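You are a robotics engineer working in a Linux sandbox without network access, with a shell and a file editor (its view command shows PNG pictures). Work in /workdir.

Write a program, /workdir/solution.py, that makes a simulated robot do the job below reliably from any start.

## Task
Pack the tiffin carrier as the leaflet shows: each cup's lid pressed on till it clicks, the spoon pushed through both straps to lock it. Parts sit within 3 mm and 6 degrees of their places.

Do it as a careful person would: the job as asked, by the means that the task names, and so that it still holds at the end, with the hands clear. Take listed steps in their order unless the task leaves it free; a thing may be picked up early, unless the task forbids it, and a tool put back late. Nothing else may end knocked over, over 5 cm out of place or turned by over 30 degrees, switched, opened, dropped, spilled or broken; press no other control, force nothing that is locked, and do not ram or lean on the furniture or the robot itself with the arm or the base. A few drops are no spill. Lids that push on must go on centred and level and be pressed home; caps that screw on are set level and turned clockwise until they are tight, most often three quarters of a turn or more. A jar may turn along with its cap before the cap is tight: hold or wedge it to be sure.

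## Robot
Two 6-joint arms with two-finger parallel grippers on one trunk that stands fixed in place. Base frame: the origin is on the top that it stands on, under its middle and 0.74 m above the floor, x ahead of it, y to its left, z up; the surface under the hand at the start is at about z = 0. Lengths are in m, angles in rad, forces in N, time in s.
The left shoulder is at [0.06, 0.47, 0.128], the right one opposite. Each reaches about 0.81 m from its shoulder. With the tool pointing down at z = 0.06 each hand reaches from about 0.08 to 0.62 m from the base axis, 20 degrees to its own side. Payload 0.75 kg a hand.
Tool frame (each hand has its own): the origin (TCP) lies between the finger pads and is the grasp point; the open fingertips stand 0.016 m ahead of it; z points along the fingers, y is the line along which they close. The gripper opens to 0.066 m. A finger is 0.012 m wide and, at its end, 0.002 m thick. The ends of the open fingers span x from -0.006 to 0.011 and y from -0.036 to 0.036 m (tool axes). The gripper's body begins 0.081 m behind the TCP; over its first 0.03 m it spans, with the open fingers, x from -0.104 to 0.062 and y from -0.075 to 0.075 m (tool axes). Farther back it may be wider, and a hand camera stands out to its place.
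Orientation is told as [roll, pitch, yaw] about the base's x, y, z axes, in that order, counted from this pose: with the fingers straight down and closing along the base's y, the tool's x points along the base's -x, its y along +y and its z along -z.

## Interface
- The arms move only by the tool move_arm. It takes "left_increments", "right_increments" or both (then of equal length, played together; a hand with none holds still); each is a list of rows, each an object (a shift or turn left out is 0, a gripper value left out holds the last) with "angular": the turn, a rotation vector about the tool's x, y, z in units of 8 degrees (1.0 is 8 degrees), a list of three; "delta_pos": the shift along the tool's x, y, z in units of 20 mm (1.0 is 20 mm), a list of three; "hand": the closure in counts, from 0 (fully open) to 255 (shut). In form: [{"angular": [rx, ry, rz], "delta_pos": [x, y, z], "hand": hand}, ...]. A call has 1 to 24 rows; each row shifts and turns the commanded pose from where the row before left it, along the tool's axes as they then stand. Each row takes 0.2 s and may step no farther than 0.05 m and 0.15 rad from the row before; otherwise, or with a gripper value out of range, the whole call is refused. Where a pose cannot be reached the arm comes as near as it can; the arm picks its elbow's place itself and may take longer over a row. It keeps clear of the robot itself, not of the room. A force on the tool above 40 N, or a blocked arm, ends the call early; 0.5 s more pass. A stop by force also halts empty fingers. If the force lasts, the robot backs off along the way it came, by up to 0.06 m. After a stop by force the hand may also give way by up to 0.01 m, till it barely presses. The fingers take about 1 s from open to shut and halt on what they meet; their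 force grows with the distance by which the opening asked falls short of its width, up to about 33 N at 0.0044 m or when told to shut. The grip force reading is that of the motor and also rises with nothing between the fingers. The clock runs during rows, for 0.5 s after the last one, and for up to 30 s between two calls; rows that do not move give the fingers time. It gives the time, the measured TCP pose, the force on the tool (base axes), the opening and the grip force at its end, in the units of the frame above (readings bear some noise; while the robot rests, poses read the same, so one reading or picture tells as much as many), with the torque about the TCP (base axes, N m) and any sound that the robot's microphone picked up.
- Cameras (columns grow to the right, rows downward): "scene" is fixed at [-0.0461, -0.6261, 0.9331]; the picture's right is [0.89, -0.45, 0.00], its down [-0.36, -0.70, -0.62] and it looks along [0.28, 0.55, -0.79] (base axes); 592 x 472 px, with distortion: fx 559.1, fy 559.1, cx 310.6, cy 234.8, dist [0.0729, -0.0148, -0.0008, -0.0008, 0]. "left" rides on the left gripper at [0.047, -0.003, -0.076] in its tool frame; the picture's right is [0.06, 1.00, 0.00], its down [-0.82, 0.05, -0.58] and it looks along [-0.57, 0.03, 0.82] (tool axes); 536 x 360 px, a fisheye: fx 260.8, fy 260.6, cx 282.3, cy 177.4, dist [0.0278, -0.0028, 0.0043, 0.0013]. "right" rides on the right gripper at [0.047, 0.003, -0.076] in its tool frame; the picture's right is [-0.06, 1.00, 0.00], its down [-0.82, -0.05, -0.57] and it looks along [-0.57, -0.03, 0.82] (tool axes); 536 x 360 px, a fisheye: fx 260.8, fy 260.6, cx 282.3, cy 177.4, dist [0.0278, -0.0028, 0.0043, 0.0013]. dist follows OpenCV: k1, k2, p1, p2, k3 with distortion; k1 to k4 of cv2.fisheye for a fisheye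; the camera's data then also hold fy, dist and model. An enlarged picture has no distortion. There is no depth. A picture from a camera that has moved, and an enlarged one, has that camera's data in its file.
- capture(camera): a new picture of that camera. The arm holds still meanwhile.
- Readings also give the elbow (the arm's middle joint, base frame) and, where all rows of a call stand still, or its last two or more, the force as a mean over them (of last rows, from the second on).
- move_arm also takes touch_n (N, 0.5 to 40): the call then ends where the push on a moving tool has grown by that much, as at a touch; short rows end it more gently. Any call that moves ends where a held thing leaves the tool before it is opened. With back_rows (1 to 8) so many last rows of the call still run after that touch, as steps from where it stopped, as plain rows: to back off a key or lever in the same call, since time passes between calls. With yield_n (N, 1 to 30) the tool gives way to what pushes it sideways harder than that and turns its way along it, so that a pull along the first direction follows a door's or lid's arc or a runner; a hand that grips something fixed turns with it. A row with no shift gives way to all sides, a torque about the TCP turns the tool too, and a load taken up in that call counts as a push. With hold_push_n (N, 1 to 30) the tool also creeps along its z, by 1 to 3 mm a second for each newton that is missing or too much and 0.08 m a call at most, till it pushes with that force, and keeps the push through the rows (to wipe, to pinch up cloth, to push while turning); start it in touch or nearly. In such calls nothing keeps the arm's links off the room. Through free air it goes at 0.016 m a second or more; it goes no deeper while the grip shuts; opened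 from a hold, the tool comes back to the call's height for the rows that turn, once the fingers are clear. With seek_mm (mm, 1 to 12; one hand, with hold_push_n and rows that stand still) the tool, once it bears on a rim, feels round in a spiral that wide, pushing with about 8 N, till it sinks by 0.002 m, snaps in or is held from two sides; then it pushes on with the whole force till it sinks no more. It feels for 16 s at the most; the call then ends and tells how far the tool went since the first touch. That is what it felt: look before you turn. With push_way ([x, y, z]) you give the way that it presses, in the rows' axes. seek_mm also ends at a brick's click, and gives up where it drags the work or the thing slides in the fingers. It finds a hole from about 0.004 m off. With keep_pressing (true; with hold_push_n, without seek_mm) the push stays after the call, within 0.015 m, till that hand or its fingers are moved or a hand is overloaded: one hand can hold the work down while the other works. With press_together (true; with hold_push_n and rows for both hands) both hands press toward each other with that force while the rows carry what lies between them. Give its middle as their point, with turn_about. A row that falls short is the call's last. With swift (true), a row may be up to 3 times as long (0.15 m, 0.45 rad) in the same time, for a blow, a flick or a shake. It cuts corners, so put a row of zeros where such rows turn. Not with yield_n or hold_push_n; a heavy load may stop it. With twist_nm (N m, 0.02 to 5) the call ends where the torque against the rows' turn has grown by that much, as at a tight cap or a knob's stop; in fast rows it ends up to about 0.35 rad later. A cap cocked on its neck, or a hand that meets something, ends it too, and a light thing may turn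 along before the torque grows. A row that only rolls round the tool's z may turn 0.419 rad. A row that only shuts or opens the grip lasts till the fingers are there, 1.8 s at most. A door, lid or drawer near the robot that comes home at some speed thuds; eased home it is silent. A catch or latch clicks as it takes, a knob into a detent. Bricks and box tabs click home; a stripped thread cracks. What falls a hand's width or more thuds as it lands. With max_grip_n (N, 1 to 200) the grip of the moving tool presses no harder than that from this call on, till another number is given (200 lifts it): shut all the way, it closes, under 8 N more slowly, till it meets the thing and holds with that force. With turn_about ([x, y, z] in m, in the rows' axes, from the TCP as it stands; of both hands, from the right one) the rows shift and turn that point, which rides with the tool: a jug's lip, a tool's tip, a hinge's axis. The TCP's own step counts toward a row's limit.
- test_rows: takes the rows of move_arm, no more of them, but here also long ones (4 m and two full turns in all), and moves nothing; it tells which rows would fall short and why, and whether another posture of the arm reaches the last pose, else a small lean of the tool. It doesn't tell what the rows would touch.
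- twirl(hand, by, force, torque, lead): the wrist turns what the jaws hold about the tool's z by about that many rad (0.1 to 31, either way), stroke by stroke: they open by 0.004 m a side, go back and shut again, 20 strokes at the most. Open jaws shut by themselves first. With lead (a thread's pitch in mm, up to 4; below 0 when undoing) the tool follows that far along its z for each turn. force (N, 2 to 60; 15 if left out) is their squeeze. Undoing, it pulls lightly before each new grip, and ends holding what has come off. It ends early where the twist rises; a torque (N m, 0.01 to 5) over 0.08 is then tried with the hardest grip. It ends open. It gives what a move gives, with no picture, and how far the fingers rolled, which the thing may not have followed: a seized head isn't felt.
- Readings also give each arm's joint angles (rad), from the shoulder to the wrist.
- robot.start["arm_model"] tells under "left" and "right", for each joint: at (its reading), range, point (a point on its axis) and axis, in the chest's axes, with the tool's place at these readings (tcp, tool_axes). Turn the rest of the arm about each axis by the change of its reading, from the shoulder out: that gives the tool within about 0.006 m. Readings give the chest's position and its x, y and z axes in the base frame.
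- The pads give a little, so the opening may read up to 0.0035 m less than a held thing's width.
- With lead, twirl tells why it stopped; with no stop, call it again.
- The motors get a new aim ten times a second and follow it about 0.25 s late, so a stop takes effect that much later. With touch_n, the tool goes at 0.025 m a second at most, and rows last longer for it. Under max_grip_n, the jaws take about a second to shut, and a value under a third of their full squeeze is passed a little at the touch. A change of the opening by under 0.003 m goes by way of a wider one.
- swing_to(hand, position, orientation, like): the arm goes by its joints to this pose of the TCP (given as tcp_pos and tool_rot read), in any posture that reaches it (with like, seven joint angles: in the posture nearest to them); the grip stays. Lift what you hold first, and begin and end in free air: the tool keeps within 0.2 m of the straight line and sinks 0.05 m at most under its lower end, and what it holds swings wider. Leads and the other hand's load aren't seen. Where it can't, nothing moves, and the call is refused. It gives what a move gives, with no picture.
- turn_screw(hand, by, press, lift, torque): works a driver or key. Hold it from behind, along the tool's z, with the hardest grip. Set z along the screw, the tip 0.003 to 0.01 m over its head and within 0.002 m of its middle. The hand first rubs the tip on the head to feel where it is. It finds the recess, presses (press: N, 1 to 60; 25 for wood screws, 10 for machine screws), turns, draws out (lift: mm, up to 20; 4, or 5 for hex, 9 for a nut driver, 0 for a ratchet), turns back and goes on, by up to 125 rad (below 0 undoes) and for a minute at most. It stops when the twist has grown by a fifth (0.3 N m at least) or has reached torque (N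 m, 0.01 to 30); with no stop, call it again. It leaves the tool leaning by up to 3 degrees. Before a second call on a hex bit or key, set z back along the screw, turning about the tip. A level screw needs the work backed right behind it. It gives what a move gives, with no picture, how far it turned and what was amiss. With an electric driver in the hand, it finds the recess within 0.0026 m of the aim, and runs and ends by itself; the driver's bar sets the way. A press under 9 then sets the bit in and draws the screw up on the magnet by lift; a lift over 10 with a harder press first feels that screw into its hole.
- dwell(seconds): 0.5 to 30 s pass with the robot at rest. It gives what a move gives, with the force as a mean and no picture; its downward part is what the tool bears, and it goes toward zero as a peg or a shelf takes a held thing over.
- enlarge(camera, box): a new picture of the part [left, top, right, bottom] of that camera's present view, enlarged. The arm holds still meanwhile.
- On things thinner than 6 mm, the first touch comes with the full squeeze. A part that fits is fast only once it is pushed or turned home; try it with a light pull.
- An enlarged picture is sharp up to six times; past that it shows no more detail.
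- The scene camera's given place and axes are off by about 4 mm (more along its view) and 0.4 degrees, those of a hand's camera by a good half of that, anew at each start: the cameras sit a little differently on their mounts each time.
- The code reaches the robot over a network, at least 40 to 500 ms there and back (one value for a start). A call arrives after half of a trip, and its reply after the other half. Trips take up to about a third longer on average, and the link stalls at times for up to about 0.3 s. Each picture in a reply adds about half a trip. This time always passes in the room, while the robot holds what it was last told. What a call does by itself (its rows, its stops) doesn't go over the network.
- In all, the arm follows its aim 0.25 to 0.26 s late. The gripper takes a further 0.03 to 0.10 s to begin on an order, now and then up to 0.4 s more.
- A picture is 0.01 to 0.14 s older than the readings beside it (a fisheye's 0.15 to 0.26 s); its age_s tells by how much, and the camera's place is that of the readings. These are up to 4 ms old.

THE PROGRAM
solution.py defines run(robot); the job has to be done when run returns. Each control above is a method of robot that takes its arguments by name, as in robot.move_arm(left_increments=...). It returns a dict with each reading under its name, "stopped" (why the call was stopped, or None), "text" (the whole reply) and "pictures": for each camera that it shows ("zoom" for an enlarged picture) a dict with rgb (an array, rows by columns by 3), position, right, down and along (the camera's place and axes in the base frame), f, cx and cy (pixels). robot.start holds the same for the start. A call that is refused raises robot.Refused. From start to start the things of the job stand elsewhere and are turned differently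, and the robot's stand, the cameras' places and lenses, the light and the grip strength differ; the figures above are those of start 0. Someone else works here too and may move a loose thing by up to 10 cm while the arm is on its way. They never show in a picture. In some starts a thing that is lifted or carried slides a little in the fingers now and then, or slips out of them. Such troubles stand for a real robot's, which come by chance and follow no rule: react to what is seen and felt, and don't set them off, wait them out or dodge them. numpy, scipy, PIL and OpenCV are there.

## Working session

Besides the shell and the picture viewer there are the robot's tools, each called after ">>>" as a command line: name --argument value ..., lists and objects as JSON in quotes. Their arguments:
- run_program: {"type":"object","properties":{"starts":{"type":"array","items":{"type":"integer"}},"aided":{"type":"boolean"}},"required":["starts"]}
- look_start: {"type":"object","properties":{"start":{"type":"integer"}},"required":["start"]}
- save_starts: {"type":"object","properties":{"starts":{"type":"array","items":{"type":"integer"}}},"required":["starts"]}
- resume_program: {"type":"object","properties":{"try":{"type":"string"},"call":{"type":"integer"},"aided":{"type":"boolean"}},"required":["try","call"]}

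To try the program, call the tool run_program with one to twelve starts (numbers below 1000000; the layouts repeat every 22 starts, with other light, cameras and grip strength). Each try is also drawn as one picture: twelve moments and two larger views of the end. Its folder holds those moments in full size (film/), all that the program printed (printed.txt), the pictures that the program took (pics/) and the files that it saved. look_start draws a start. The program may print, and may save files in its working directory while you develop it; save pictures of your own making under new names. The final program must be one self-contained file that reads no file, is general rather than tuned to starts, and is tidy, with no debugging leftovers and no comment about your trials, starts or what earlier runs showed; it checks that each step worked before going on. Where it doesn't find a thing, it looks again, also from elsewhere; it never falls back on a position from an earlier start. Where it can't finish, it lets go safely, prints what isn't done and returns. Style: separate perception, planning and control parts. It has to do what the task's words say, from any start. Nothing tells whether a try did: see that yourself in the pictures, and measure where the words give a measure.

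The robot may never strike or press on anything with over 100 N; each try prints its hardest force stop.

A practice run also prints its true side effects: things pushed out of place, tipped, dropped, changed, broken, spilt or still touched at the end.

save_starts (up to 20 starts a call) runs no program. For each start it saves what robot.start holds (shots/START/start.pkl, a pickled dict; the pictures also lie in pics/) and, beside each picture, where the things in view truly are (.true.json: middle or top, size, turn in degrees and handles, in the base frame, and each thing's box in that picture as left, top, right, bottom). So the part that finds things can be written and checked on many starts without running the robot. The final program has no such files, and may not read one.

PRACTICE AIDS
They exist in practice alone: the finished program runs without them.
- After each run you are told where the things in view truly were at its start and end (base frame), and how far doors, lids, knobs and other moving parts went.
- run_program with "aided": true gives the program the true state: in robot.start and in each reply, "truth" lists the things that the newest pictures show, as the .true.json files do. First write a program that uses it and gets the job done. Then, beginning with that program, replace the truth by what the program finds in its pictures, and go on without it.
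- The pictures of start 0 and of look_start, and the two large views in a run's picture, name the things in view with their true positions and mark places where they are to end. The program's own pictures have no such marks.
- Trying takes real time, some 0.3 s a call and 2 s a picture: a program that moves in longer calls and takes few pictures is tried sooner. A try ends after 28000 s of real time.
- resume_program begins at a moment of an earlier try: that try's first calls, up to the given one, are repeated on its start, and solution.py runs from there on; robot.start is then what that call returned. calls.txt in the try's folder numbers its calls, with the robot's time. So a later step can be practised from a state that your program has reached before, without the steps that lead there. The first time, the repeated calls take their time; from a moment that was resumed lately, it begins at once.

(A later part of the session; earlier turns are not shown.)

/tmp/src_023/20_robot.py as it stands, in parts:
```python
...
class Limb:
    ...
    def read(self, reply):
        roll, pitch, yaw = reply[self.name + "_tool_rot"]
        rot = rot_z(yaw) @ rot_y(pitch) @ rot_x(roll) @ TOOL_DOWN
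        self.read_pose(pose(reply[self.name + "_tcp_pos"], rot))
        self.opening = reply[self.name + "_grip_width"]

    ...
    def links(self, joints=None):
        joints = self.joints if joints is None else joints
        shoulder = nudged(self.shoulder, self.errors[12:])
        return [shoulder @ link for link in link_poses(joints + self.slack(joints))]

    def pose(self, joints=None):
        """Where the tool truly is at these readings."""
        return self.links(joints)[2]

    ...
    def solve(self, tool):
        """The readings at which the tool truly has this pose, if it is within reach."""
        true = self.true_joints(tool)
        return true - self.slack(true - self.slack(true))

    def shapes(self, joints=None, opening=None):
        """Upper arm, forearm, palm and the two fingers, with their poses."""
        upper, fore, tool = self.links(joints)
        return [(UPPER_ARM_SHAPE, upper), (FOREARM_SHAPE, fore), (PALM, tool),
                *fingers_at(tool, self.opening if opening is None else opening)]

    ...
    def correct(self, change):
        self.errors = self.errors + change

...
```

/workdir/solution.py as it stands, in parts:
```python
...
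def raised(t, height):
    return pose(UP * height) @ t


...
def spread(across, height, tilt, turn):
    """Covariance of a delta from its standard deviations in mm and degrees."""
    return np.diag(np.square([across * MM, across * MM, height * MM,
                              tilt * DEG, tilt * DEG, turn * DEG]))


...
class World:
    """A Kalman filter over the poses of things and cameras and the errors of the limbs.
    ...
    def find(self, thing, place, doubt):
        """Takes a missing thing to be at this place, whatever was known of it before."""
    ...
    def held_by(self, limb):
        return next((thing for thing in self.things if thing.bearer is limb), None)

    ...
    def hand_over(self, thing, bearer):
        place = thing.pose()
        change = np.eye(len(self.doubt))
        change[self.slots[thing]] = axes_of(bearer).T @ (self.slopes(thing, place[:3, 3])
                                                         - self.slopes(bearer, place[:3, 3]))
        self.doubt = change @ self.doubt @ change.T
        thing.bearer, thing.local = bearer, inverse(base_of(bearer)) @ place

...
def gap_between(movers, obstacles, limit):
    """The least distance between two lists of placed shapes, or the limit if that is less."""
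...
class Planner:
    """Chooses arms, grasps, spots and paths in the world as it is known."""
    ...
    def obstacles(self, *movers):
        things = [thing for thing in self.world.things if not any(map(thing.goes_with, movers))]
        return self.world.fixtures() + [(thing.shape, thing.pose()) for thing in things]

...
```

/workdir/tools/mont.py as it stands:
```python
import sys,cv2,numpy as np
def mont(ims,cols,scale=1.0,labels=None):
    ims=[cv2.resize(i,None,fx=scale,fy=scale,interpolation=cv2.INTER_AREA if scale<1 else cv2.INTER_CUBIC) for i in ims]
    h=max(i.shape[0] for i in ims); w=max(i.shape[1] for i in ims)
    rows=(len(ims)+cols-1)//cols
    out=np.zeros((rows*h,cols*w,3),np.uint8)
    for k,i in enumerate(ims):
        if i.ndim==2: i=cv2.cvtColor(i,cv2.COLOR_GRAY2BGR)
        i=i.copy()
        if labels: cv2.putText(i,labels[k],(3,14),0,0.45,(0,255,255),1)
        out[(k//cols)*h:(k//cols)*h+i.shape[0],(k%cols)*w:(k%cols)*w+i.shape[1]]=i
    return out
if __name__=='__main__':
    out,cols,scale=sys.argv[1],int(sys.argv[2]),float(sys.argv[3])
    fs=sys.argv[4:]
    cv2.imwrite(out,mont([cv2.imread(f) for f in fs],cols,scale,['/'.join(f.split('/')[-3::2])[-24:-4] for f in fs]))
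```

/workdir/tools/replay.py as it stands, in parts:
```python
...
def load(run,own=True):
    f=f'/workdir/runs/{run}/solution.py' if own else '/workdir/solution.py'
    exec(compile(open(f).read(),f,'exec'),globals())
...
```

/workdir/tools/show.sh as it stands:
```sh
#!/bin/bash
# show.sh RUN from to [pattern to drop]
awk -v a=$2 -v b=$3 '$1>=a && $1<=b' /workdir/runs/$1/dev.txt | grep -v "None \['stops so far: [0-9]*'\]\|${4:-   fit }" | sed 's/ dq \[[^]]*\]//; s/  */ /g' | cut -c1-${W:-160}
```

```bash
cd /workdir; W=150 bash tools/show.sh 028_start99 55 205 '   fit \|see pickle\|see chutney\|see lid\|see cover\|see spoon' | head -150
```

```text
 55 80 mv l [406 352 232] miss [-0.8 0.4 2. ] F [-3.7, 1.8, -7.0]
 57 80 see rice tier True n 129 264 q l78/l85/s76/s72 sur 5 2 [ 0. -0.5 0.6] [-0.6 0. 0.1] err [-2.7 14.1 -3.2] yaw -0.9 tilt 0.7/2
 57 80 see frame True n 83 536 q l79/l86/s75/s77 sur 4 2 [-0.2 0.1 -0. ] [-0. 0. 0.2] err [-3. 11.8 -0.3] yaw -0.1 tilt 0.0/0
 57 80 AT rice tier True [ 0.2 -0.5 166.1] [-0.8 -0.2 0.2] 
 58 83 mv l [408 354 223] miss [1.6 2.5 5.5] F [7.9, 0.1, 7.2]
 60 83 see rice tier True n 121 265 q l87/s77 sur 0 0 [-4. -5.1 4. ] [-6.2 4.8 0.5] err [-3.2 13.4 -2.5] yaw 0.5 tilt 7.3/9
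 60 83 see frame True n 545 q s60/s72 sur 38 [-2.4 -3.1 -0. ] [0. 0. 1.3] err [-5.5 8.7 -0.3] yaw 0.2 tilt 0.0/0
 60 83 AT rice tier True [ 1.2 -0. 159.8] [-4.4 5.8 -0.5] 
 61 86 mv l [402 347 233] miss [-1.2 -0.2 1.9] F [1.6, 0.0, -1.2]
 63 86 see rice tier True n 126 268 q l88/s79 sur 0 0 [-5.2 0.8 -3.2] [ 1.2 5.6 -1.2] err [-4. 13.4 -2.2] yaw -2.3 tilt 5.6/6
 63 86 see frame True n 536 q s50/s66 sur 19 [-0.3 3.3 0. ] [-0. -0. -0.] err [-2.9 12.1 -1.3] yaw 0.2 tilt 0.0/1
 63 86 AT rice tier True [ -4.5 -0.4 162. ] [ 3.2 4.6 -0.6] 
 64 89 mv l [400 349 238] miss [ 0. -1.2 -3.7] F [4.3, -3.8, -1.9]
 66 89 see rice tier True n 126 261 q l77/l93/s68/s79 sur 15 17 [-1.7 0.8 -1.8] [ 1.2 0.8 -1. ] err [-3.5 13.8 -2. ] yaw -1.9 tilt 2.1/3
 66 89 see frame True n 533 q s75/s77 sur 3 [-0.5 -0.2 0. ] [-0. 0. 0.2] err [-3.4 11.9 -0.3] yaw -0.6 tilt 0.0/0
 66 89 AT rice tier True [ -0.5 0.9 168. ] [ 1.9 0.8 -1.4] 
 67 92 mv l [389 375 244] miss [ 0.5 -1.3 -1.9] F [3.9, -1.1, -3.3]
 69 92 see rice tier True n 127 252 q l85/l84/s73/s73 sur 0 1 [-0.1 0.1 -0.2] [ 0.2 0. -0.1] err [-3.3 13.5 -2.3] yaw -1.9 tilt 0.5/2
 69 92 see frame True n 549 q s79/s78 sur 1 [-0.2 -0.1 0. ] [0. 0. 0.1] err [-3.6 11.8 -0.3] yaw -0.5 tilt 0.0/0
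 69 92 AT rice tier True [ 1.2 27.3 175.7] [ 0.4 0.3 -0.4] 
 70 95 mv l [400 349 240] miss [ 1. -1. -2.4] F [10.5, -4.6, 1.9]
 72 95 see rice tier True n 127 260 q l95/l93/s74/s74 sur 0 0 [-0.1 -0. -0.1] [ 0. 0.1 -0.1] err [-3.2 13.1 -1.8] yaw -2.0 tilt 0.5/2
 72 95 see frame True n 530 q s77/s77 sur 0 [-0.1 -0.1 0. ] [0. 0. 0.] err [-3.8 11.8 -0.3] yaw -0.4 tilt 0.0/0
 72 95 AT rice tier True [ 1. -1. 171.2] [ 0.3 0.3 -0.6] 
 73 97 mv l [398 350 229] miss [-0.4 -0.5 -2.2] F [5.9, -3.6, -0.9]
 75 97 see rice tier True n 127 265 q l93/l93/s70/s73 sur 1 0 [-0.1 0. -0. ] [ 0. 0. -0.2] err [-3.1 12.9 -1.6] yaw -1.9 tilt 0.4/2
 75 97 see frame True n 538 q s75/s75 sur 0 [-0.1 -0.1 0. ] [0. 0. 0.] err [-3.8 11.7 -0.3] yaw -0.4 tilt 0.0/0
 75 97 AT rice tier True [ 0.6 0. 160.4] [ 0.3 0.2 -0.5] 
 76 100 mv l [398 350 218] miss [-0.5 -0.2 -0.2] F [0.1, -1.4, -6.8]
 78 100 see rice tier True n 128 272 q l93/l87/s78/s80 sur 0 0 [-0.1 0. -0. ] [0. 0. 0.] err [-3.3 13.8 -2.5] yaw -1.6 tilt 0.2/2
 78 100 see frame True n 544 q s76/s76 sur 0 [-0.1 -0.1 0. ] [0. 0. 0.] err [-3.9 11.6 -0.3] yaw -0.4 tilt 0.1/0
 78 100 AT rice tier True [ 0.5 0. 149.5] [ 0.1 0.1 -0.3] 
 79 102 mv l [398 351 197] miss [ 0.2 0.8 -2.4] F [3.7, -2.0, -2.6]
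 81 102 see rice tier True n 128 440 q l92/l92/s66/s66 sur 1 3 [-0.1 -0.2 0.3] [-0.2 0.1 0.1] err [-2.8 14. -1.6] yaw -1.7 tilt 0.6/2
 81 102 see frame True n 903 q s73/s79 sur 5 [-0.1 -0.3 0. ] [0. 0. 0.4] err [-4. 11.3 -0.3] yaw 0.0 tilt 0.1/0
 81 102 AT rice tier True [ 1.5 1.3 128.4] [ 0.3 0.4 -0.7] 
 82 106 mv l [397 349 139] miss [-1.1 -0.1 -2. ] F [-0.4, -0.3, -8.3]
 84 106 see rice tier True n 128 392 q l90/l95/s68/s73 sur 5 10 [-1.2 -1.1 0.1] [-0.4 1.1 1. ] err [-3.9 12.1 -1.2] yaw -1.3 tilt 1.5/2
 84 106 see frame True n 807 q s70/s73 sur 7 [-0. -0.3 0. ] [ 0. -0. 0.5] err [-3.9 12. -0.3] yaw -0.5 tilt 0.1/0
 84 106 AT rice tier True [-1.6 0.6 70.8] [0.3 1.4 0.2] 
 85 108 mv l [397 349 140] miss [-1.3 -0.3 -0.8] F [3.0, -1.7, -3.8]
 86 112 mv l [398 350 74] miss [-0.5 -0. -0.2] F [0.5, -1.5, -6.1]
 88 112 see rice tier True n 125 246 q l87/l88/s76/s79 sur 1 1 [ 0. -0. 0.1] [ 0. -0.1 0.1] err [-4.4 12.5 -1.4] yaw -0.6 tilt 0.1/0
 88 112 see frame True n 807 q s78/s79 sur 2 [-0. -0.1 0. ] [-0. 0. 0.2] err [-3.9 11.9 -0.3] yaw -0.2 tilt 0.1/0
 88 112 AT rice tier True [0.8 0.4 6.6] [ 0. 0. -0.3] 
 89 114 mv l [398 349 67] miss [-0.6 -0.7 -0.1] F [2.1, -0.9, -6.2]
 91 114 see rice tier True n 126 246 q l86/l80/s74/s78 sur 0 13 [ 0. 0.2 -0.5] [ 0.8 -0.3 0.7] err [-4.9 11.5 -1.9] yaw 0.3 tilt 0.9/0
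 91 114 see frame True n 760 q s79/s79 sur 0 [-0. -0.1 0. ] [-0. 0. 0.1] err [-3.9 11.9 -0.3] yaw -0.1 tilt 0.1/0
 91 114 AT rice tier True [ 0.2 0.1 -0.9] [ 0.8 -0.5 0.4] 
 92 116 mv l [399 349 67] miss [-0.6 -1. -0.1] F [8.3, -4.7, -3.0]
 93 117 mv l [399 349 67] miss [-0.6 -0.9 -0.2] F [7.7, -3.3, -3.8]
 94 118 mv l [399 349 67] miss [-0.6 -1. -0.2] F [1.3, -1.8, -4.1]
 95 120 mv l [399 350 67] miss [-0.5 -0.7 -0. ] F [6.7, -3.8, -2.9]
 96 121 mv l [399 350 67] miss [-0.5 -0.6 0.1] F [-2.7, 2.6, -6.1]
 97 122 press [-0. -0. -3.] off [ 0.2 -0.4 -0.5 1.1 -1.4 6.5] F [1.8, -0.7, 8.0]
 99 124 grip 10.0 -> 10.4 0.0
100 126 mv l [398 348 114] miss [-0.7 -0.7 3.1] F [-0.6, 0.3, -2.6]
102 126 see rice tier True n 152 208 q l66/l79/s75/s75 sur 5 2 [ 0.8 1.4 -1.7] [ 1.1 -0.7 0.6] err [-3.8 13.7 -3.9] yaw 0.7 tilt 1.4/0
102 126 see frame True n 212 1000 q l64/l67/s76/s76 sur 2 0 [-0.2 0. 0. ] [0. 0. 0.1] err [-4.1 11.9 -0.3] yaw -0.0 tilt 0.1/0
102 126 AT rice tier True [ 2.6 1.4 -3.8] [ 0.9 -1.2 0.7] 
102 126 == plan rice tier at [423. 293.] by left cost 2.4/0.0 w 3 lean 1 cpu 0
103 130 mv l [398 349 165] miss [-0.1 -0.6 2.2] F [2.6, -1.0, 0.1]
106 140 mv l [464 266 266] miss [0.1 0.3 1.8] F [8.1, -2.9, 4.5]
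107 140 see frame True n 528 q s73/s73 sur 1 [ 0.1 -0. 0. ] [0. 0. 0.] err [-4. 11.9 -0.3] yaw -0.0 tilt 0.1/0
108 143 mv l [490 251 135] miss [ 0.7 -0.5 1.7] F [9.1, -4.6, 3.3]
109 143 see rice tier True n 92 q l88/l85 sur 2 [ 0.1 -0.3 -0. ] [-0.1 0.1 -0.2] err [-3.6 13. -3.8] yaw 0.5 tilt 1.3/0
109 143 see leaflet True n 195 q l95/l100 sur 49 [-7.7 1.6 -0. ] [0. 0. 0.6] 
110 143 see rice tier True n 454 q s63/s70 sur 24 [2.1 1.8 0.1] [ 0.1 0. -1.6] err [-1.4 14.7 -3.8] yaw -1.1 tilt 1.3/0
111 148 mv l [446 233 91] miss [ 0.8 -0.3 1.6] F [0.8, 0.3, -2.8]
112 148 see rice tier True n 172 q l73/l92 sur 23 [-2.6 -2.9 0. ] [-0.1 -0. 0.4] err [-4. 11.8 -3.8] yaw -0.7 tilt 1.3/0
113 149 mv l [442 231 88] miss [-0.4 0.5 0.3] F [-8.7, 5.3, -5.4]
114 151 mv l [443 231 67] miss [ 0.1 -0.3 1.9] F [1.2, -2.1, -1.1]
115 153 mv l [443 231 64] miss [ 0.1 -0.4 1.8] F [6.1, -3.8, -0.1]
116 154 mv l [442 231 64] miss [-0.2 0.1 1.7] F [-5.9, 4.3, -3.6]
117 155 mv l [442 230 63] miss [-0.2 -0.6 0.4] F [-4.9, 2.4, -3.1]
118 156 grip 0.0 -> 3.2 32.9
120 156 see rice tier True n 132 89 q l79/l82/s73/s79 sur 1 0 [-1.5 -1. 0.2] [-0.5 0.8 0.2] err [-4.2 10.6 -3.2] yaw -1.5 tilt 0.6/0
120 156 see frame True n 459 q s75/s75 sur 3 [ 0.2 -0.2 -0. ] [ 0. -0. 0.2] err [-3.8 12.3 -0.3] yaw -0.8 tilt 0.1/0
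120 156 AT rice tier True [-0.4 -0.3 -3.2] [ 0.5 -0.1 -0.6] 
121 159 mv l [443 232 65] miss [-0.3 -0.3 -2.9] F [5.6, -2.8, 0.4]
122 160 mv l [444 232 65] miss [ 0.1 -0.4 -2.8] F [10.8, -7.0, 0.6]
123 161 mv l [444 232 65] miss [ 0.2 -0.4 -2.8] F [-0.5, 0.1, -1.4]
124 162 mv l [444 232 65] miss [ 0.1 -0.4 -2.3] F [9.3, -6.2, -0.4]
125 164 press [-0. -0. -3.] off [-0.3 -0.2 -3.9 3.3 0.7 -3.8] F [4.7, -3.0, 3.7]
127 166 grip 10.0 -> 10.3 0.1
128 169 mv l [443 232 109] miss [-0.2 0.5 0.9] F [-6.0, 3.0, -3.9]
130 169 see rice tier True n 138 131 q l91/l95/s71/s77 sur 4 4 [0.4 0.9 0.6] [ 0.8 -0.4 1.9] err [-3.9 11.7 -3.3] yaw -0.2 tilt 0.9/0
130 169 see frame True n 251 599 q l81/l81/s69/s70 sur 2 2 [-0.1 -0.2 0. ] [-0. 0. 0.4] err [-3.9 11.2 -0.3] yaw -0.4 tilt 0.1/0
130 169 AT rice tier True [ 0.8 0.5 -3.3] [ 0.6 -0.7 1.3] 
130 169 == plan rice tier at [421. 291.] by left cost 2.4/0.0 w 3 lean 1 cpu 0
131 172 mv l [444 232 151] miss [0.4 0.3 1.4] F [5.0, -2.0, 2.0]
133 175 mv l [489 252 148] miss [-0.2 -0.1 -1.9] F [-10.4, 4.9, -6.7]
134 175 see rice tier True n 92 q l75/l80 sur 6 [-0.3 0.2 0.1] [-0.1 -0. 0.4] err [-4. 11.4 -3.1] yaw 0.2 tilt 0.9/0
134 175 see leaflet True n 210 q l100/l100 sur 1 [-0.4 -0.3 0. ] [-0. 0. 0.1] 
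135 175 see rice tier True n 456 q s64/s70 sur 19 [0.9 2.8 0.2] [ 0.3 -0.1 -0.5] err [-3.2 14. -2.9] yaw -0.2 tilt 1.2/0
136 179 mv l [446 233 91] miss [ 0.8 -0.9 1.1] F [-1.4, 0.1, -1.9]
137 179 see rice tier True n 164 q l87/l90 sur 18 [-0.7 -3.2 0.1] [-0.1 0. 1. ] err [-3.9 10.9 -2.9] yaw 0.8 tilt 1.1/0
138 181 mv l [446 231 65] miss [ 1.1 -0.7 -0.9] F [11.6, -9.0, 0.9]
139 183 mv l [445 231 63] miss [-0.7 -0.2 0.1] F [3.8, -2.3, -0.1]
140 184 grip 0.0 -> 3.2 32.8
142 184 see rice tier True n 110 76 q l87/l86/s74/s77 sur 1 1 [-0.1 -0.6 0.1] [-0.8 -0.1 -2.7] err [-4.5 10.6 -3. ] yaw -1.8 tilt 0.7/0
142 184 see frame True n 465 q s74/s74 sur 2 [ 0.1 -0.1 -0. ] [0. 0. 0.3] err [-3.7 10.8 -0.3] yaw -1.1 tilt 0.2/0
142 184 AT rice tier True [-0.2 -0.1 -3. ] [-0.1 -0.8 -0.8] 
143 186 mv l [446 232 65] miss [-0.2 -0.5 -1.4] F [3.3, -2.3, 0.6]
144 188 press [-0. -0. -3.] off [-0.3 -0.5 -1.9 4.3 1.4 -5. ] F [2.9, -2.2, 3.7]
146 190 grip 10.0 -> 10.3 0.1
147 192 mv l [447 231 110] miss [ 1.3 -0.2 0.4] F [-5.5, 5.2, -4.9]
149 192 see rice tier True n 158 193 q l93/l97/s79/s82 sur 3 2 [-0.6 -0.9 -0.4] [-0.3 -0.2 1.1] err [-3.9 11.1 -1.9] yaw -1.4 tilt 0.2/0
149 192 see frame True n 277 665 q l86/l83/s72/s74 sur 0 3 [ 0.3 -0.2 -0. ] [0. 0. 0.4] err [-3.4 10.5 -0.3] yaw -0.7 tilt 0.2/0
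149 192 AT rice tier True [-1.3 -0.1 -1.8] [-0. -0. 0.4] 
149 192 == plan empty tier at [425. 525.] by left cost 0.4/0.0 w 3 lean -0 cpu 0
150 196 mv l [447 230 151] miss [ 0.6 -0.3 0.4] F [-5.0, 2.9, -4.3]
153 208 mv l [356 487 251] miss [-0.3 -1.5 0.9] F [4.8, -0.9, 2.6]
154 208 see frame True n 559 q s70/s75 sur 6 [-0. 0.1 0. ] [-0. -0. 0.6] err [-3.6 10.5 -0.3] yaw -0.0 tilt 0.1/0
155 211 mv l [357 488 126] miss [ 0.6 -0. 0.5] F [2.6, 0.7, 2.4]
156 212 grip 66.0 -> 65.9 0.0
157 212 see empty tier True n 193 q l95/l95 sur 1 [-0.1 -0. 0. ] [ 0. -0. -0.] err [-5.6 12.3 0. ] yaw 0.5 tilt 0.0/0
158 212 see empty tier True n 553 q s77/s78 sur 1 [0. 0. 0.] [ 0. -0. -0.] err [-5.6 12.3 0. ] yaw 0.5 tilt 0.0/0
159 216 mv l [364 538 82] miss [-0.2 0.2 0. ] F [-3.0, -0.4, -0.9]
160 216 see empty tier True n 167 q l87/l86 sur 1 [ 0. -0. -0.] [0. 0. 0.] err [-5.5 12.3 0. ] yaw 0.5 tilt 0.0/0
161 218 mv l [364 538 58] miss [ 0.3 0.4 -0.1] F [2.4, -0.1, -0.1]
162 220 mv l [364 538 55] miss [ 0.2 -0. 0.3] F [-1.9, -0.8, -2.9]
163 221 grip 0.0 -> 3.0 33.2
164 223 mv l [365 538 83] miss [ 0.4 0.2 -2.6] F [7.3, 2.7, -3.2]
165 223 see empty tier True n 118 q l92/l94 sur 0 [-0.4 0.1 -0.1] [ 0.5 0.5 -0.2] err [-4.6 11.7 -0.2] yaw 0.3 tilt 1.0/1
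166 225 mv l [362 538 92] miss [-2.2 -0.6 -1. ] F [-5.2, 0.0, -6.6]
168 230 mv l [387 373 280] miss [ 0.5 0. -0.1] F [-1.0, 0.3, -1.8]
169 230 see empty tier True n 565 q s71/s76 sur 4 [ 0.5 -0.3 -1.5] [ 0.6 -0.2 0.1] err [-3.4 11.3 -0.4] yaw -0.2 tilt 0.6/1
171 230 see empty tier True n 117 228 q l91/l96/s81/s80 sur 5 1 [ 0.4 0.3 -0.3] [ 0. -0.2 0. ] err [-3.2 11.6 -0.8] yaw -0.1 tilt 0.6/1
171 230 see frame True n 541 q s74/s74 sur 1 [-0. 0.1 0. ] [-0. 0. 0.2] err [-3.7 10.7 -0.3] yaw 0.1 tilt 0.1/0
171 230 AT empty tier True [ 1. 27.3 162.2] [ 0.3 -0.6 -0.3] 
172 233 mv l [386 374 268] miss [ 0.2 0.9 -0.6] F [0.7, 0.6, -2.2]
174 233 see empty tier True n 118 233 q l91/l96/s79/s76 sur 6 1 [ 0.3 0.3 -0.2] [ 0.1 -0.1 0. ] err [-2.9 12.3 -0.9] yaw 0.0 tilt 0.1/1
174 233 see frame True n 557 q s76/s77 sur 0 [0. 0.1 0. ] [0. 0. 0.1] err [-3.7 10.7 -0.3] yaw 0.3 tilt 0.2/0
174 233 AT empty tier True [ 0.9 29. 151.1] [ 0.1 -0.1 -0.2] 
175 236 mv l [386 372 239] miss [ 0.2 -0.8 -0.1] F [3.3, -0.3, -0.2]
177 236 see empty tier True n 120 249 q l90/l95/s76/s74 sur 6 1 [ 0.1 0.2 -0.3] [ 0.1 -0. -0. ] err [-3. 11.6 -1.2] yaw 0.1 tilt 0.2/1
177 236 see frame True n 584 q s75/s76 sur 0 [0. 0.1 0. ] [0. 0. 0.1] err [-3.7 10.8 -0.3] yaw 0.3 tilt 0.2/0
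177 236 AT empty tier True [ 0.3 27.4 121.8] [ 0.1 -0.3 -0.3] 
178 239 mv l [398 347 235] miss [ 0.1 -0.2 -0.5] F [0.8, 0.0, -2.6]
180 239 see empty tier True n 120 264 q l96/l96/s77/s77 sur 1 1 [-0.2 -0.1 0.1] [-0. 0.2 -0. ] err [-3.4 11.5 -1.4] yaw 0.3 tilt 0.4/1
180 239 see frame True n 86 570 q l53/l62/s74/s74 sur 29 0 [ 0.8 -0.6 0. ] [-0. -0. -0.1] err [-2.9 10.2 -0.3] yaw 0.2 tilt 0.1/0
180 239 AT empty tier True [ -0.4 1.4 116.8] [0.2 0.3 0.1] 
181 242 mv l [398 348 226] miss [-0. 0.8 1.1] F [0.7, 1.9, -2.2]
183 242 see empty tier True n 119 267 q l90/l93/s65/s70 sur 3 13 [-0.4 -0.9 0.7] [-1.3 0.3 -0.6] err [-2.6 13.1 -2.2] yaw -0.2 tilt 1.2/3
183 242 see frame True n 86 575 q l56/l63/s70/s72 sur 4 2 [-0.1 0.2 0. ] [-0. -0. 0.] err [-3.1 10.3 -0.3] yaw 0.3 tilt 0.1/0
183 242 AT empty tier True [ 0.2 0.4 108.5] [-0.8 0.8 -0.4] 
184 244 mv l [398 350 217] miss [1.1 3.3 5.5] F [6.6, 1.4, 7.5]
186 244 see empty tier True n 117 266 q l88/s74 sur 0 0 [-3. -3.4 2.4] [-5.2 4.8 -0.1] err [-2.7 14.1 -3.8] yaw -0.7 tilt 6.7/8
186 244 see frame True n 76 584 q l47/l69/s72/s74 sur 11 1 [ 0.1 0.2 -0. ] [ 0. -0. 0.] err [-3.1 10.5 -0.3] yaw 0.3 tilt 0.1/0
```

```bash
cd /workdir; W=150 bash tools/show.sh 028_start99 187 205 '   fit \|see pickle\|see chutney\|see lid\|see cover\|see spoon' | head -30; W=150 bash tools/show.sh 028_start99 410 452 '   fit \|see pickle\|see chutney\|see lid\|see cover' | head -50; cat exp/n2.py exp/n1.py
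```

```text
187 247 mv l [396 345 229] miss [-0.6 -0.1 3.6] F [1.5, -0.3, 1.6]
189 247 see empty tier True n 116 255 q l71/l95/s56/s76 sur 42 26 [-2. 1.1 -2.3] [ 1.5 2.7 -0. ] err [-2.6 14.3 -3.2] yaw -0.6 tilt 2.4/3
189 247 see frame True n 571 q s72/s75 sur 3 [-0.3 0.2 0. ] [-0. 0. 0.1] err [-3.3 10.6 -0.3] yaw 0.4 tilt 0.1/0
189 247 AT empty tier True [ 0. 1.4 108.7] [1.9 1.4 0. ] 
190 250 mv l [396 347 227] miss [-0.4 0.8 1.5] F [2.7, 0.8, 1.8]
191 252 mv l [396 349 216] miss [0.4 2.7 3.3] F [5.7, 0.0, 7.4]
193 252 see empty tier True n 115 259 q l97/s70 sur 0 0 [-4.4 -6.3 4.9] [-7.8 4.9 -1.4] err [-3.8 13.1 -4. ] yaw -2.2 tilt 8.9/9
193 252 see frame True n 586 q s71/s73 sur 1 [-0.2 0.1 0. ] [-0. 0. 0.1] err [-3.4 11.7 -0.2] yaw -0.5 tilt 0.1/0
193 252 AT empty tier True [ -3. -1.5 102.3] [-4.9 7.3 -1.3] 
194 255 mv l [395 344 226] miss [ 0.4 -0.8 0.2] F [2.4, -1.3, -1.7]
196 255 see empty tier True n 130 251 q l98/s77 sur 0 0 [-5.2 1.3 -3.8] [1.1 7.6 2. ] err [-2.7 13.6 -2.2] yaw -0.4 tilt 7.5/8
196 255 see frame True n 560 q s73/s75 sur 1 [-0.2 0.1 0. ] [-0. 0. 0.1] err [-3.6 11.7 -0.2] yaw -0.5 tilt 0.1/0
196 255 AT empty tier True [ -1.5 2.1 104. ] [4. 6.3 1.8] 
196 255 ** SETBACK it has turned in the fingers
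197 258 mv l [395 344 236] miss [ 0. 0.6 -1.5] F [4.9, -2.4, 2.5]
198 260 mv l [385 369 238] miss [ 1.9 0.3 -3.4] F [7.2, -3.8, 1.1]
199 262 mv l [382 368 269] miss [-0.7 -0.9 -2.1] F [-0.6, 0.5, -3.6]
200 263 grip 0.0 -> 3.0 33.1
201 265 mv l [382 368 308] miss [ 0. -0.2 -1. ] F [5.3, -2.4, 3.6]
202 265 see empty tier True n 127 q l67/l95 sur 25 [-1.8 0.7 -1.6] [ 1.3 1.2 -0.5] err [-3.1 12.6 -2.5] yaw -1.0 tilt 9.1/9
202 265 ** SETBACK it cannot be put there as it sits in the hand
203 266 grip 0.0 -> 3.0 33.5
204 266 see empty tier True n 127 q l94/l93 sur 0 [ 0.1 0.1 -0. ] [ 0.1 -0. 0. ] err [-3.2 12.7 -2.6] yaw -1.0 tilt 9.1/9
204 266 ** SETBACK it cannot be put there as it sits in the hand
205 267 grip 0.0 -> 3.0 32.8
410 573 see spoon True n 162 q l87/l88 sur 0 [ 0.1 0. -0. ] [0. 0. 0.] err [-3.6 9.6 1.1] yaw 0.4 tilt 1.1/1
411 576 mv l [241 165 19] miss [-0.7 0.4 -1.4] F [0.4, 0.3, -1.5]
412 577 mv l [241 164 19] miss [-0.6 0.2 1.6] F [1.5, -0.8, 1.8]
413 578 mv l [241 164 19] miss [-0.6 0.1 1.6] F [1.9, -0.5, 2.5]
414 579 mv l [242 164 19] miss [-0.2 0. 1.7] F [2.2, -0.4, 2.7]
415 581 mv l [242 164 19] miss [0.1 0. 1.7] F [2.0, -0.2, 3.6]
416 582 mv l [242 164 19] miss [-0. 0. 1.7] F [-2.4, 2.2, 3.2]
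417 583 press [-0. -0. -2.] off [0. 0. 0. 0. 0. 0.] F [0.9, 1.0, 12.3]
418 584 grip 0.0 -> 29.8 32.9
419 588 mv l [242 165 168] miss [ 0.4 -0.3 -1.2] F [4.8, -4.8, 1.1]
420 588 see spoon True n 64 q l73/l91 sur 1 [-1.3 0.8 0.2] [-0.1 0.4 0.2] err [-4.2 9.1 1.1] yaw 0.6 tilt 0.7/1
421 590 ** SETBACK there is no free way for the arm
422 593 grip 0.0 -> 29.8 33.1
423 593 see spoon True n 65 q l91/l78 sur 0 [-0.2 0.1 -0.1] [-0.1 -0. -0. ] err [-4.1 9.7 1.5] yaw 0.6 tilt 0.9/1
424 594 ** SETBACK there is no free way for the arm
425 598 grip 0.0 -> 29.8 32.5
426 598 see spoon True n 65 q l93/l82 sur 0 [-0.1 0. -0.1] [-0.1 -0. -0. ] err [-4.9 9.4 0.9] yaw 0.5 tilt 1.1/1
427 600 ** SETBACK there is no free way for the arm
428 603 grip 0.0 -> 29.8 32.8
429 603 see spoon True n 65 q l92/l94 sur 0 [-0.1 0. -0.1] [-0.1 -0. -0. ] err [-4.4 9.2 1.2] yaw 0.6 tilt 1.5/2
432 616 mv l [ 37 159 339] miss [-0.6 -0.6 -1.1] F [1.0, 0.2, -0.5]
434 616 see spoon True n 65 323 q l85/l84/s96/s95 sur 1 3 [-0.5 -0.2 -0.4] [-0.4 0.2 -0. ] err [-1.8 9.6 0.4] yaw 0.4 tilt 1.4/1
434 616 AT spoon True [ 5.8 2.4 318.9] [ 0.4 -0.2 -0.6] tip [-204.4 -48.6 321.5]
436 626 mv l [ 38 161 64] miss [-0.3 0.9 -1. ] F [-0.4, -1.8, -2.5]
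438 626 see spoon True n 63 339 q l76/l76/s63/s68 sur 0 3 [-0.3 -0.1 -0.1] [-0.1 0.1 -0. ] err [-2.4 9.9 0.9] yaw -0.0 tilt 1.3/1
438 626 AT spoon True [ 1.1 -0.9 43.4] [ 0. -0.2 -0. ] tip [-202.2 -44.6 46.1]
439 629 mv l [ 37 160 27] miss [-0.7 0.1 -1.1] F [-0.6, -0.3, -2.9]
441 629 see spoon True n 64 339 q l81/l83/s86/s87 sur 0 2 [-0.1 0. -0. ] [0. 0. 0.] err [-2. 9. 0.7] yaw -0.0 tilt 1.2/1
441 629 AT spoon True [ 1.1 -0. 6.3] [-0.4 -0.1 -0. ] tip [-203.1 -45. 9.1]
442 631 mv l [ 37 160 19] miss [-0.6 0.4 -0.9] F [2.1, 4.6, -2.5]
444 631 see spoon True n 64 339 q l81/l78/s59/s71 sur 1 4 [-0. -0.5 -0.1] [-0. -0. -0.1] err [-2.7 8.8 -0.1] yaw -0.2 tilt 1.2/1
444 631 AT spoon True [ 0.6 0.2 -1.5] [-0.2 -0.1 -0.2] tip [-203. -45.7 1.3]
445 633 press [-0. -0. -2.] off [-0.7 -0.2 -1.2 -2.6 1.9 -3.4] F [-1.3, -0.1, 7.2]
447 635 grip 44.0 -> 43.9 0.1
448 637 mv l [ 36 159 64] miss [-0.5 0.1 0.1] F [-0.5, -1.9, -1.0]
450 637 see spoon True n 152 373 q l93/l94/s71/s71 sur 0 1 [-0.7 0.1 -0.7] [ 0. -0.1 0.2] err [-3.4 9.4 -0.7] yaw -0.0 tilt 1.1/1
450 637 AT spoon True [ 1.3 0.6 -2.2] [ 0.1 0. -0. ] tip [-203.7 -45.6 0.9]
450 637 == plan spoon at [138. 159.] by left cost 9.6/5.0 w 32 lean -44 RELAY [ 581. -108.] cpu 4
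452 646 mv l [-12 160 100] miss [-0.1 0.8 0.1] F [-0.1, 0.2, -1.4]
exec(open('/workdir/tools/replay.py').read())
import io,contextlib
name=sys.argv[1]; load(name); R=Replay(name)
_route=Planner.route
def route(s,limb,goal,lowest):
    try: return _route(s,limb,goal,lowest)
    except Setback:
        w=s.world
        pickle.dump(dict(start=R.start,things=[(t.kind,t.pose(),t.goes_with(limb)) for t in w.things],joints={h:(l.joints,l.opening) for h,l in w.limbs.items()},errors={h:l.errors for h,l in w.limbs.items()},limb=limb.name,goal=goal,lowest=lowest,ground=w.ground.points),open(f'/tmp/noway_{name}.pkl','wb'))
        raise Halt()
Planner.route=route
try: run(R)
except Halt: pass
# why a route fails: python3 exp/n1.py /tmp/noway17_0.pkl
import sys,pickle
src=open('/workdir/solution.py').read()
src=src.replace("""> 0.6:
                continue
            spare = 0""","""> 0.6:
                print(option,'limit/jump',first.round(2).tolist(),last.round(2).tolist(),abs(np.diff(path, axis=0)).max(0).round(2).tolist())
                continue
            print(option,[round(1e3*min(gap(j) for j in leg)) for leg in legs],[int(np.argmin([gap(j) for j in leg])) for leg in legs],[len(l) for l in legs],np.round(needs,3).tolist(),limb.pose(first)[:3,3]*1e3,limb.pose(last)[:3,3]*1e3)
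            spare = 0""")
exec(src)
d=pickle.load(open(sys.argv[1],'rb')); w=World(d['start'])
for h,(j,o) in d['joints'].items(): w.limbs[h].joints=j; w.limbs[h].opening=o
for h,e in d.get("errors",{}).items(): w.limbs[h].correct(e)
L=w.limbs[d['limb']]
for k,T,held in d['things']:
    t=next(m for m in w.missing if m.kind==k); w.find(t,T,spread(1,1,1,1))
    if held: w.hand_over(t,L)
w.ground=ConvexHull(d['ground']); P=Planner(w)
print(L.joints.round(2).tolist(), L.solve(d['goal']).round(2).tolist())
try: P.route(L,d['goal'],d['lowest']); print('ok')
except Setback as e: print(e)
```

```bash
cd /workdir; export OMP_NUM_THREADS=1 OPENBLAS_NUM_THREADS=1; cp solution.py /tmp/sol028.py; cat tools/replay.py | head -60; time python3 exp/n2.py 028_start99 2>&1 | tail -5; python3 exp/n1.py /tmp/noway_028_start99.pkl | cut -c1-200 | head -60
```

```text
# replays a try's replies through its own program (or the present one); use: exec(open(..).read()) then play(run, ...)
import sys,pickle,json,glob,numpy as np,cv2
sys.path.insert(0,'/workdir/tools')
from mont import mont
class Halt(BaseException): pass
def load(run,own=True):
    f=f'/workdir/runs/{run}/solution.py' if own else '/workdir/solution.py'
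    exec(compile(open(f).read(),f,'exec'),globals())
def loadlog(run):
    start,log=pickle.load(open(f'/workdir/runs/{run}/log.pkl','rb'))
    files=sorted((f for f in glob.glob(f'/workdir/runs/{run}/pics/*.png') if '/000_' not in f),key=lambda f:int(f.split('/')[-1].split('_')[0])); k=0
    for name,kw,d in log:
        for c,p in d['pictures'].items(): p['file']=files[k] if k<len(files) else None; k+=1
    return start,log
def withrgb(p):
    im=cv2.imdecode(p['png'],1) if 'png' in p else cv2.imread(p['file'])
    return dict(p,rgb=im[...,::-1].copy())
class Replay:
    class Refused(Exception): pass
    def __init__(s,run,stop=None):
        s.start,s.log=loadlog(run); s.i=0; s.stop=stop or len(s.log)
    def __getattr__(s,name):
        def f(**kw):
            if s.i>=s.stop: raise Halt()
            n,k,d=s.log[s.i]
            if n!=name: print('DIVERGED at',s.i,n,name); raise Halt()
            s.i+=1
            return dict(d,pictures={c:withrgb(p) for c,p in d['pictures'].items()})
        return f
def dots(im,uv,col=(0,255,255),k=1,r=12):
    for u in uv:
        if abs(u).max()<5000: cv2.circle(im,(int((u[0]+.5)*k*16-8),int((u[1]+.5)*k*16-8)),r,col,-1,cv2.LINE_AA,4)
def bgr(rgb,k=1,gain=1.0): return cv2.resize(np.clip(rgb[...,::-1]*float(gain),0,255).astype(np.uint8),None,fx=k,fy=k,interpolation=cv2.INTER_CUBIC if k>=1 else cv2.INTER_AREA)
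def play(name,stop=None,show=(),k=1.4,cols=2):
    ims={}; keep={}
    def hook(picture,anchor,fit):
        n=len(DEV.log); keep['picture']=picture
        if n in show:
            if n not in ims: ims[n]=bgr(picture.rgb,k,min(2.5,200/np.percentile(picture.rgb,97)))
            px=fit.projection(fit.delta)[0]
            dots(ims[n],px[fit.hits>0],(0,255,255),k); dots(ims[n],px[fit.hits==0],(255,0,255),k)
    DEV.hook=hook; DEV.log=[]; DEV.lines=[]
    init=Handler.__init__
    def g(s,*a): init(s,*a); keep['P']=s
    Handler.__init__=g
    try: run(Replay(name,stop or (max(show) if show else None)))
    except Halt: pass
    Handler.__init__=init
    if ims: cv2.imwrite('/workdir/v/a.png',mont(list(ims.values()),min(cols,len(ims)),1,[str(n) for n in ims]))
    return keep
def crops(name,wanted,size=420,cols=4,stop=None):
    """wanted: {call: kind}; draws each fit enlarged"""
    ims=[];labels=[]
    def hook(picture,anchor,fit):
        n=len(DEV.log)
        if getattr(anchor,'kind','-')==wanted.get(n):
            px=fit.projection(fit.delta)[0]; c=(px.min(0)+px.max(0))/2; h=np.ptp(px,axis=0).max()*.58; k=size/2/h
            im=cv2.warpAffine(picture.rgb,np.c_[np.eye(2)*k,size/2-c*k],(size,size),flags=cv2.INTER_CUBIC); im=bgr(im,1,min(3,220/np.percentile(im,99)))
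            q=(px-c)*k+size/2; dots(im,q[fit.hits>0],(0,255,255),1,16); dots(im,q[fit.hits==0],(255,0,255),1,16); ims.append(im); labels.append('%d q%.2f'%(n,fit.quality))
    DEV.hook=hook; DEV.log=[]; DEV.lines=[]
empty tier: it has turned in the fingers
empty tier: it cannot be put there as it sits in the hand
empty tier: it cannot be put there as it sits in the hand
[-0.77, 0.36, 1.46, -0.53, 1.88, 2.32] [-0.93, 0.85, 0.77, 0.61, 1.26, -1.24]
(0.85, 1, 0.1) [29, 0, 20] [0, 16, 0] [1, 83, 1] [0.02, 0.014] [242.2 165.  167.6] [505.7  55.2 115. ]
(0.85, 1, 0.15) [29, 0, 2] [0, 23, 0] [1, 81, 6] [0.02, 0.014] [242.2 165.  167.6] [493.5  70.2 177.7]
(0.85, 1, 0.2) [30, 0, 0] [0, 27, 0] [3, 79, 7] [0.02, 0.014] [242.2 165.  200. ] [491.5  72.9 199.2]
(0.85, 1, 0.25) [30, 0, 0] [0, 73, 0] [6, 77, 10] [0.02, 0.014] [242.2 165.  250. ] [488.   77.6 246.4]
(0.85, 1, 0.28) [30, 1, 0] [0, 74, 0] [8, 77, 12] [0.02, 0.014] [238.9 168.2 279.9] [486.4  79.9 274.7]
(0.85, 1, 0.31) [30, 17, 0] [0, 72, 3] [10, 77, 14] [0.02, 0.014] [228.4 178.2 308.7] [480.1  88.  302.4]
(0.85, 1, 0.34) [30, 30, 0] [0, 0, 4] [12, 77, 16] [0.02, 0.014] [217.5 188.4 336.5] [473.   97.4 329.5]
(0.85, 0.5, 0.1) [29, 0, 0] [0, 19, 0] [1, 85, 8] [0.02, 0.014] [242.2 165.  167.6] [425.6 128.7 105.5]
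(0.85, 0.5, 0.15) [29, 0, 0] [0, 21, 0] [1, 83, 9] [0.02, 0.014] [242.2 165.  167.6] [425.6 128.7 150. ]
(0.85, 0.5, 0.2) [30, 0, 0] [0, 26, 0] [3, 80, 11] [0.02, 0.014] [242.2 165.  200. ] [425.6 128.7 200. ]
(0.85, 0.5, 0.25) [30, 1, 0] [0, 38, 3] [6, 76, 13] [0.02, 0.014] [242.2 165.  250. ] [425.6 128.7 250. ]
(0.85, 0.5, 0.28) [30, 26, 0] [0, 36, 4] [8, 74, 15] [0.02, 0.014] [238.9 168.2 279.9] [425.6 128.7 280. ]
(0.85, 0.5, 0.31) [30, 30, 0] [0, 0, 6] [10, 73, 16] [0.02, 0.014] [228.4 178.2 308.7] [425.6 128.7 310. ]
(0.85, 0.5, 0.34) [30, 30, 0] [0, 0, 8] [12, 71, 19] [0.02, 0.014] [217.5 188.4 336.5] [417.  141.7 345.8]
(0.85, 0.4, 0.1) [29, 0, 0] [0, 19, 2] [1, 86, 15] [0.02, 0.014] [242.2 165.  167.6] [352.5 197.  105.5]
(0.85, 0.4, 0.15) [29, 0, 0] [0, 21, 5] [1, 83, 15] [0.02, 0.014] [242.2 165.  167.6] [352.5 197.  150. ]
(0.85, 0.4, 0.2) [30, 0, 0] [0, 27, 6] [3, 79, 16] [0.02, 0.014] [242.2 165.  200. ] [352.5 197.  200. ]
(0.85, 0.4, 0.25) [30, 0, 0] [0, 33, 8] [6, 75, 18] [0.02, 0.014] [242.2 165.  250. ] [352.5 197.  250. ]
(0.85, 0.4, 0.28) [30, 21, 0] [0, 33, 9] [8, 73, 19] [0.02, 0.014] [238.9 168.2 279.9] [352.5 197.  280. ]
(0.85, 0.4, 0.31) [30, 30, 0] [0, 0, 10] [10, 73, 20] [0.02, 0.014] [228.4 178.2 308.7] [352.5 197.  310. ]
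(0.85, 0.4, 0.34) [30, 30, 0] [0, 0, 12] [12, 72, 22] [0.02, 0.014] [217.5 188.4 336.5] [352.5 197.  340. ]
(0.85, 0.28, 0.1) [26, 0, 0] [3, 19, 0] [6, 89, 23] [0.02, 0.014] [203.7 229.5 167.6] [264.8 278.9 105.5]
(0.85, 0.28, 0.15) [26, 0, 0] [3, 20, 0] [6, 86, 23] [0.02, 0.014] [203.7 229.5 167.6] [264.8 278.9 150. ]
(0.85, 0.28, 0.2) [30, 0, 0] [0, 27, 2] [6, 82, 24] [0.02, 0.014] [203.7 229.5 200. ] [264.8 278.9 200. ]
(0.85, 0.28, 0.25) [30, 0, 0] [0, 56, 15] [8, 78, 25] [0.02, 0.014] [203.7 229.5 250. ] [264.8 278.9 250. ]
(0.85, 0.28, 0.28) [30, 0, 0] [0, 56, 16] [10, 76, 26] [0.02, 0.014] [203.7 229.5 280. ] [264.8 278.9 280. ]
(0.85, 0.28, 0.31) [30, 3, 0] [0, 57, 17] [11, 74, 27] [0.02, 0.014] [201.5 225.3 304.4] [264.8 278.9 310. ]
(0.85, 0.28, 0.34) [30, 22, 0] [0, 53, 18] [12, 73, 28] [0.02, 0.014] [194.4 225.8 327.6] [264.8 278.9 340. ]
(0, 1, 0.1) [29, 0, 20] [0, 16, 0] [1, 84, 1] [0.02, 0.014] [242.2 165.  167.6] [512.   48.1 105.5]
(0, 1, 0.15) [29, 0, 19] [0, 22, 0] [1, 82, 3] [0.02, 0.014] [242.2 165.  167.6] [512.   48.1 150. ]
(0, 1, 0.2) [30, 0, 14] [0, 27, 0] [3, 80, 7] [0.02, 0.014] [242.2 165.  200. ] [509.8  51.1 200.1]
(0, 1, 0.25) [30, 6, 7] [0, 77, 0] [6, 78, 10] [0.02, 0.014] [242.2 165.  250. ] [505.1  57.4 249.7]
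(0, 1, 0.28) [30, 2, 2] [0, 77, 0] [8, 78, 12] [0.02, 0.014] [238.9 168.2 279.9] [501.   62.9 279. ]
(0, 1, 0.31) [30, 14, 0] [0, 74, 1] [10, 78, 14] [0.02, 0.014] [228.4 178.2 308.7] [496.3  69.1 308.1]
(0, 1, 0.34) [30, 29, 0] [0, 71, 3] [12, 78, 16] [0.02, 0.014] [217.5 188.4 336.5] [490.7  76.5 336.7]
(0, 0.5, 0.1) [29, 0, 0] [0, 19, 0] [1, 85, 8] [0.02, 0.014] [242.2 165.  167.6] [425.6 128.7 105.5]
(0, 0.5, 0.15) [29, 0, 0] [0, 21, 0] [1, 83, 9] [0.02, 0.014] [242.2 165.  167.6] [425.6 128.7 150. ]
(0, 0.5, 0.2) [30, 0, 0] [0, 26, 0] [3, 80, 11] [0.02, 0.014] [242.2 165.  200. ] [425.6 128.7 200. ]
(0, 0.5, 0.25) [30, 1, 0] [0, 38, 3] [6, 76, 13] [0.02, 0.014] [242.2 165.  250. ] [425.6 128.7 250. ]
(0, 0.5, 0.28) [30, 26, 0] [0, 36, 4] [8, 74, 15] [0.02, 0.014] [238.9 168.2 279.9] [425.6 128.7 280. ]
(0, 0.5, 0.31) [30, 30, 0] [0, 0, 6] [10, 73, 16] [0.02, 0.014] [228.4 178.2 308.7] [425.6 128.7 310. ]
(0, 0.5, 0.34) [30, 30, 0] [0, 0, 7] [12, 72, 18] [0.02, 0.014] [217.5 188.4 336.5] [425.6 128.7 340. ]
(0, 0.4, 0.1) [29, 0, 0] [0, 19, 2] [1, 86, 15] [0.02, 0.014] [242.2 165.  167.6] [352.5 197.  105.5]
(0, 0.4, 0.15) [29, 0, 0] [0, 21, 5] [1, 83, 15] [0.02, 0.014] [242.2 165.  167.6] [352.5 197.  150. ]
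(0, 0.4, 0.2) [30, 0, 0] [0, 27, 6] [3, 79, 16] [0.02, 0.014] [242.2 165.  200. ] [352.5 197.  200. ]
(0, 0.4, 0.25) [30, 0, 0] [0, 33, 8] [6, 75, 18] [0.02, 0.014] [242.2 165.  250. ] [352.5 197.  250. ]
(0, 0.4, 0.28) [30, 21, 0] [0, 33, 9] [8, 73, 19] [0.02, 0.014] [238.9 168.2 279.9] [352.5 197.  280. ]
(0, 0.4, 0.31) [30, 30, 0] [0, 0, 10] [10, 73, 20] [0.02, 0.014] [228.4 178.2 308.7] [352.5 197.  310. ]
(0, 0.4, 0.34) [30, 30, 0] [0, 0, 12] [12, 72, 22] [0.02, 0.014] [217.5 188.4 336.5] [352.5 197.  340. ]
(0, 0.28, 0.1) [26, 0, 0] [3, 19, 0] [6, 89, 23] [0.02, 0.014] [203.7 229.5 167.6] [264.8 278.9 105.5]
(0, 0.28, 0.15) [26, 0, 0] [3, 20, 0] [6, 86, 23] [0.02, 0.014] [203.7 229.5 167.6] [264.8 278.9 150. ]
(0, 0.28, 0.2) [30, 0, 0] [0, 27, 2] [6, 82, 24] [0.02, 0.014] [203.7 229.5 200. ] [264.8 278.9 200. ]
(0, 0.28, 0.25) [30, 0, 0] [0, 56, 15] [8, 78, 25] [0.02, 0.014] [203.7 229.5 250. ] [264.8 278.9 250. ]
(0, 0.28, 0.28) [30, 0, 0] [0, 56, 16] [10, 76, 26] [0.02, 0.014] [203.7 229.5 280. ] [264.8 278.9 280. ]
(0, 0.28, 0.31) [30, 3, 0] [0, 57, 17] [11, 74, 27] [0.02, 0.014] [201.5 225.3 304.4] [264.8 278.9 310. ]
(0, 0.28, 0.34) [30, 22, 0] [0, 53, 18] [12, 73, 28] [0.02, 0.014] [194.4 225.8 327.6] [264.8 278.9 340. ]
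there is no free way for the arm
real	1m8.236s
user	1m6.872s
sys	0m0.338s
```

```bash
cd /workdir; export OMP_NUM_THREADS=1 OPENBLAS_NUM_THREADS=1; cat > exp/n3.py <<'E'
import sys,pickle
exec(open('/workdir/solution.py').read())
d=pickle.load(open(sys.argv[1],'rb')); w=World(d['start'])
for h,(j,o) in d['joints'].items(): w.limbs[h].joints=j; w.limbs[h].opening=o
for h,e in d.get("errors",{}).items(): w.limbs[h].correct(e)
L=w.limbs[d['limb']]
for k,T,held in d['things']:
    t=next(m for m in w.missing if m.kind==k); w.find(t,T,spread(1,1,1,1))
    if held: w.hand_over(t,L)
    print(k,(T[:3,3]*1e3).round(),held)
w.ground=ConvexHull(d['ground']); P=Planner(w)
print(d['goal'].round(2).tolist())
for h in (0,0.1,0.15,0.2):
    j=L.solve(raised(d['goal'],h)); links=L.shapes(j); held=w.held_by(L)
    links.append((held.shape,L.pose(j)@held.local))
    print(h,j.round(2).tolist(), L.pose(j)[:3,3]*1e3)
    for n,l in zip('upper fore palm f1 f2 load'.split(),links):
        for k,o in enumerate(P.obstacles(L)+w.limbs['right'].shapes()):
            g=gap_between([l],[o],0.03)
            if g<0.03: print('  ',n,k,o[1][:3,3]*1e3,round(g*1e3))
E
python3 exp/n3.py /tmp/noway_028_start99.pkl; grep -n "HEAD_POLE\|PENS\|pen" src/10_shapes.py src/20_robot.py src/50_finder.py | head
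```

```text
rack [ 216. -309.    0.] False
lid [362.  24.   0.] False
pickle cup [689.  37.  -0.] False
lid [ 439. -103.   -0.] False
pickle cup [439. 316.  67.] False
pickle cup [436. 259.  67.] False
lid [167. -99.   0.] False
lid [353. 111.  -0.] False
spoon [139. 162. 155.] True
lid [ 304. -146.   -0.] False
lid [234. -16.   0.] False
chutney cup [246.  68.  -0.] False
chutney cup [178. 313.  -0.] False
chutney cup [100.  40.  -0.] False
rice tier [420. 289.   5.] False
empty tier [420. 289.  61.] False
empty tier [501. 758.  -0.] False
cover [309. 731.  -0.] False
frame [421. 289.   0.] False
leaflet [557. 299.   0.] False
[[-0.79, -0.17, 0.59, 0.51], [-0.14, 0.99, 0.1, 0.05], [-0.6, -0.01, -0.8, 0.11], [0.0, 0.0, 0.0, 1.0]]
0 [-0.93, 0.85, 0.77, 0.61, 1.26, -1.24] [512.   48.1 105.5]
   load 22 [556.5 299.5   0. ] 20
0.1 [-0.93, 0.98, 0.2, 0.57, 1.63, -0.99] [508.1  53.3 202.8]
   load 22 [556.5 299.5   0. ] 10
0.15 [-0.93, 0.9, 0.2, 0.58, 1.7, -0.95] [496.9  68.  242.8]
   load 22 [556.5 299.5   0. ] 0
0.2 [-0.93, 0.84, 0.2, 0.58, 1.75, -0.92] [485.   83.9 278.8]
   load 22 [556.5 299.5   0. ] 0
src/10_shapes.py:76:            circles.append((self.inner, self.high, 1, -1))
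src/10_shapes.py:81:            samples.append(np.stack([radial * radius + UP * height, np.cross(UP, radial),
src/20_robot.py:32:HEAD_POLE = Shape(Tube(0, 52, 0, 45), Tube(0, 42, 0, 90), box((-180, -140), (-20, 20), (560, 715)),
src/20_robot.py:38:def fingers_at(tool, opening):
src/20_robot.py:39:    return [(shape, tool @ pose([0, side * opening / 2, 0])) for side, shape in FINGERS.items()]
src/20_robot.py:105:        self.opening = reply[self.name + "_grip_width"]
src/20_robot.py:134:    def shapes(self, joints=None, opening=None):
src/20_robot.py:138:                *fingers_at(tool, self.opening if opening is None else opening)]
src/20_robot.py:147:        """How the delta of the tool's pose depends on the errors."""
src/20_robot.py:151:            columns.append(difference(self.pose(), reference) / 1e-5)
```

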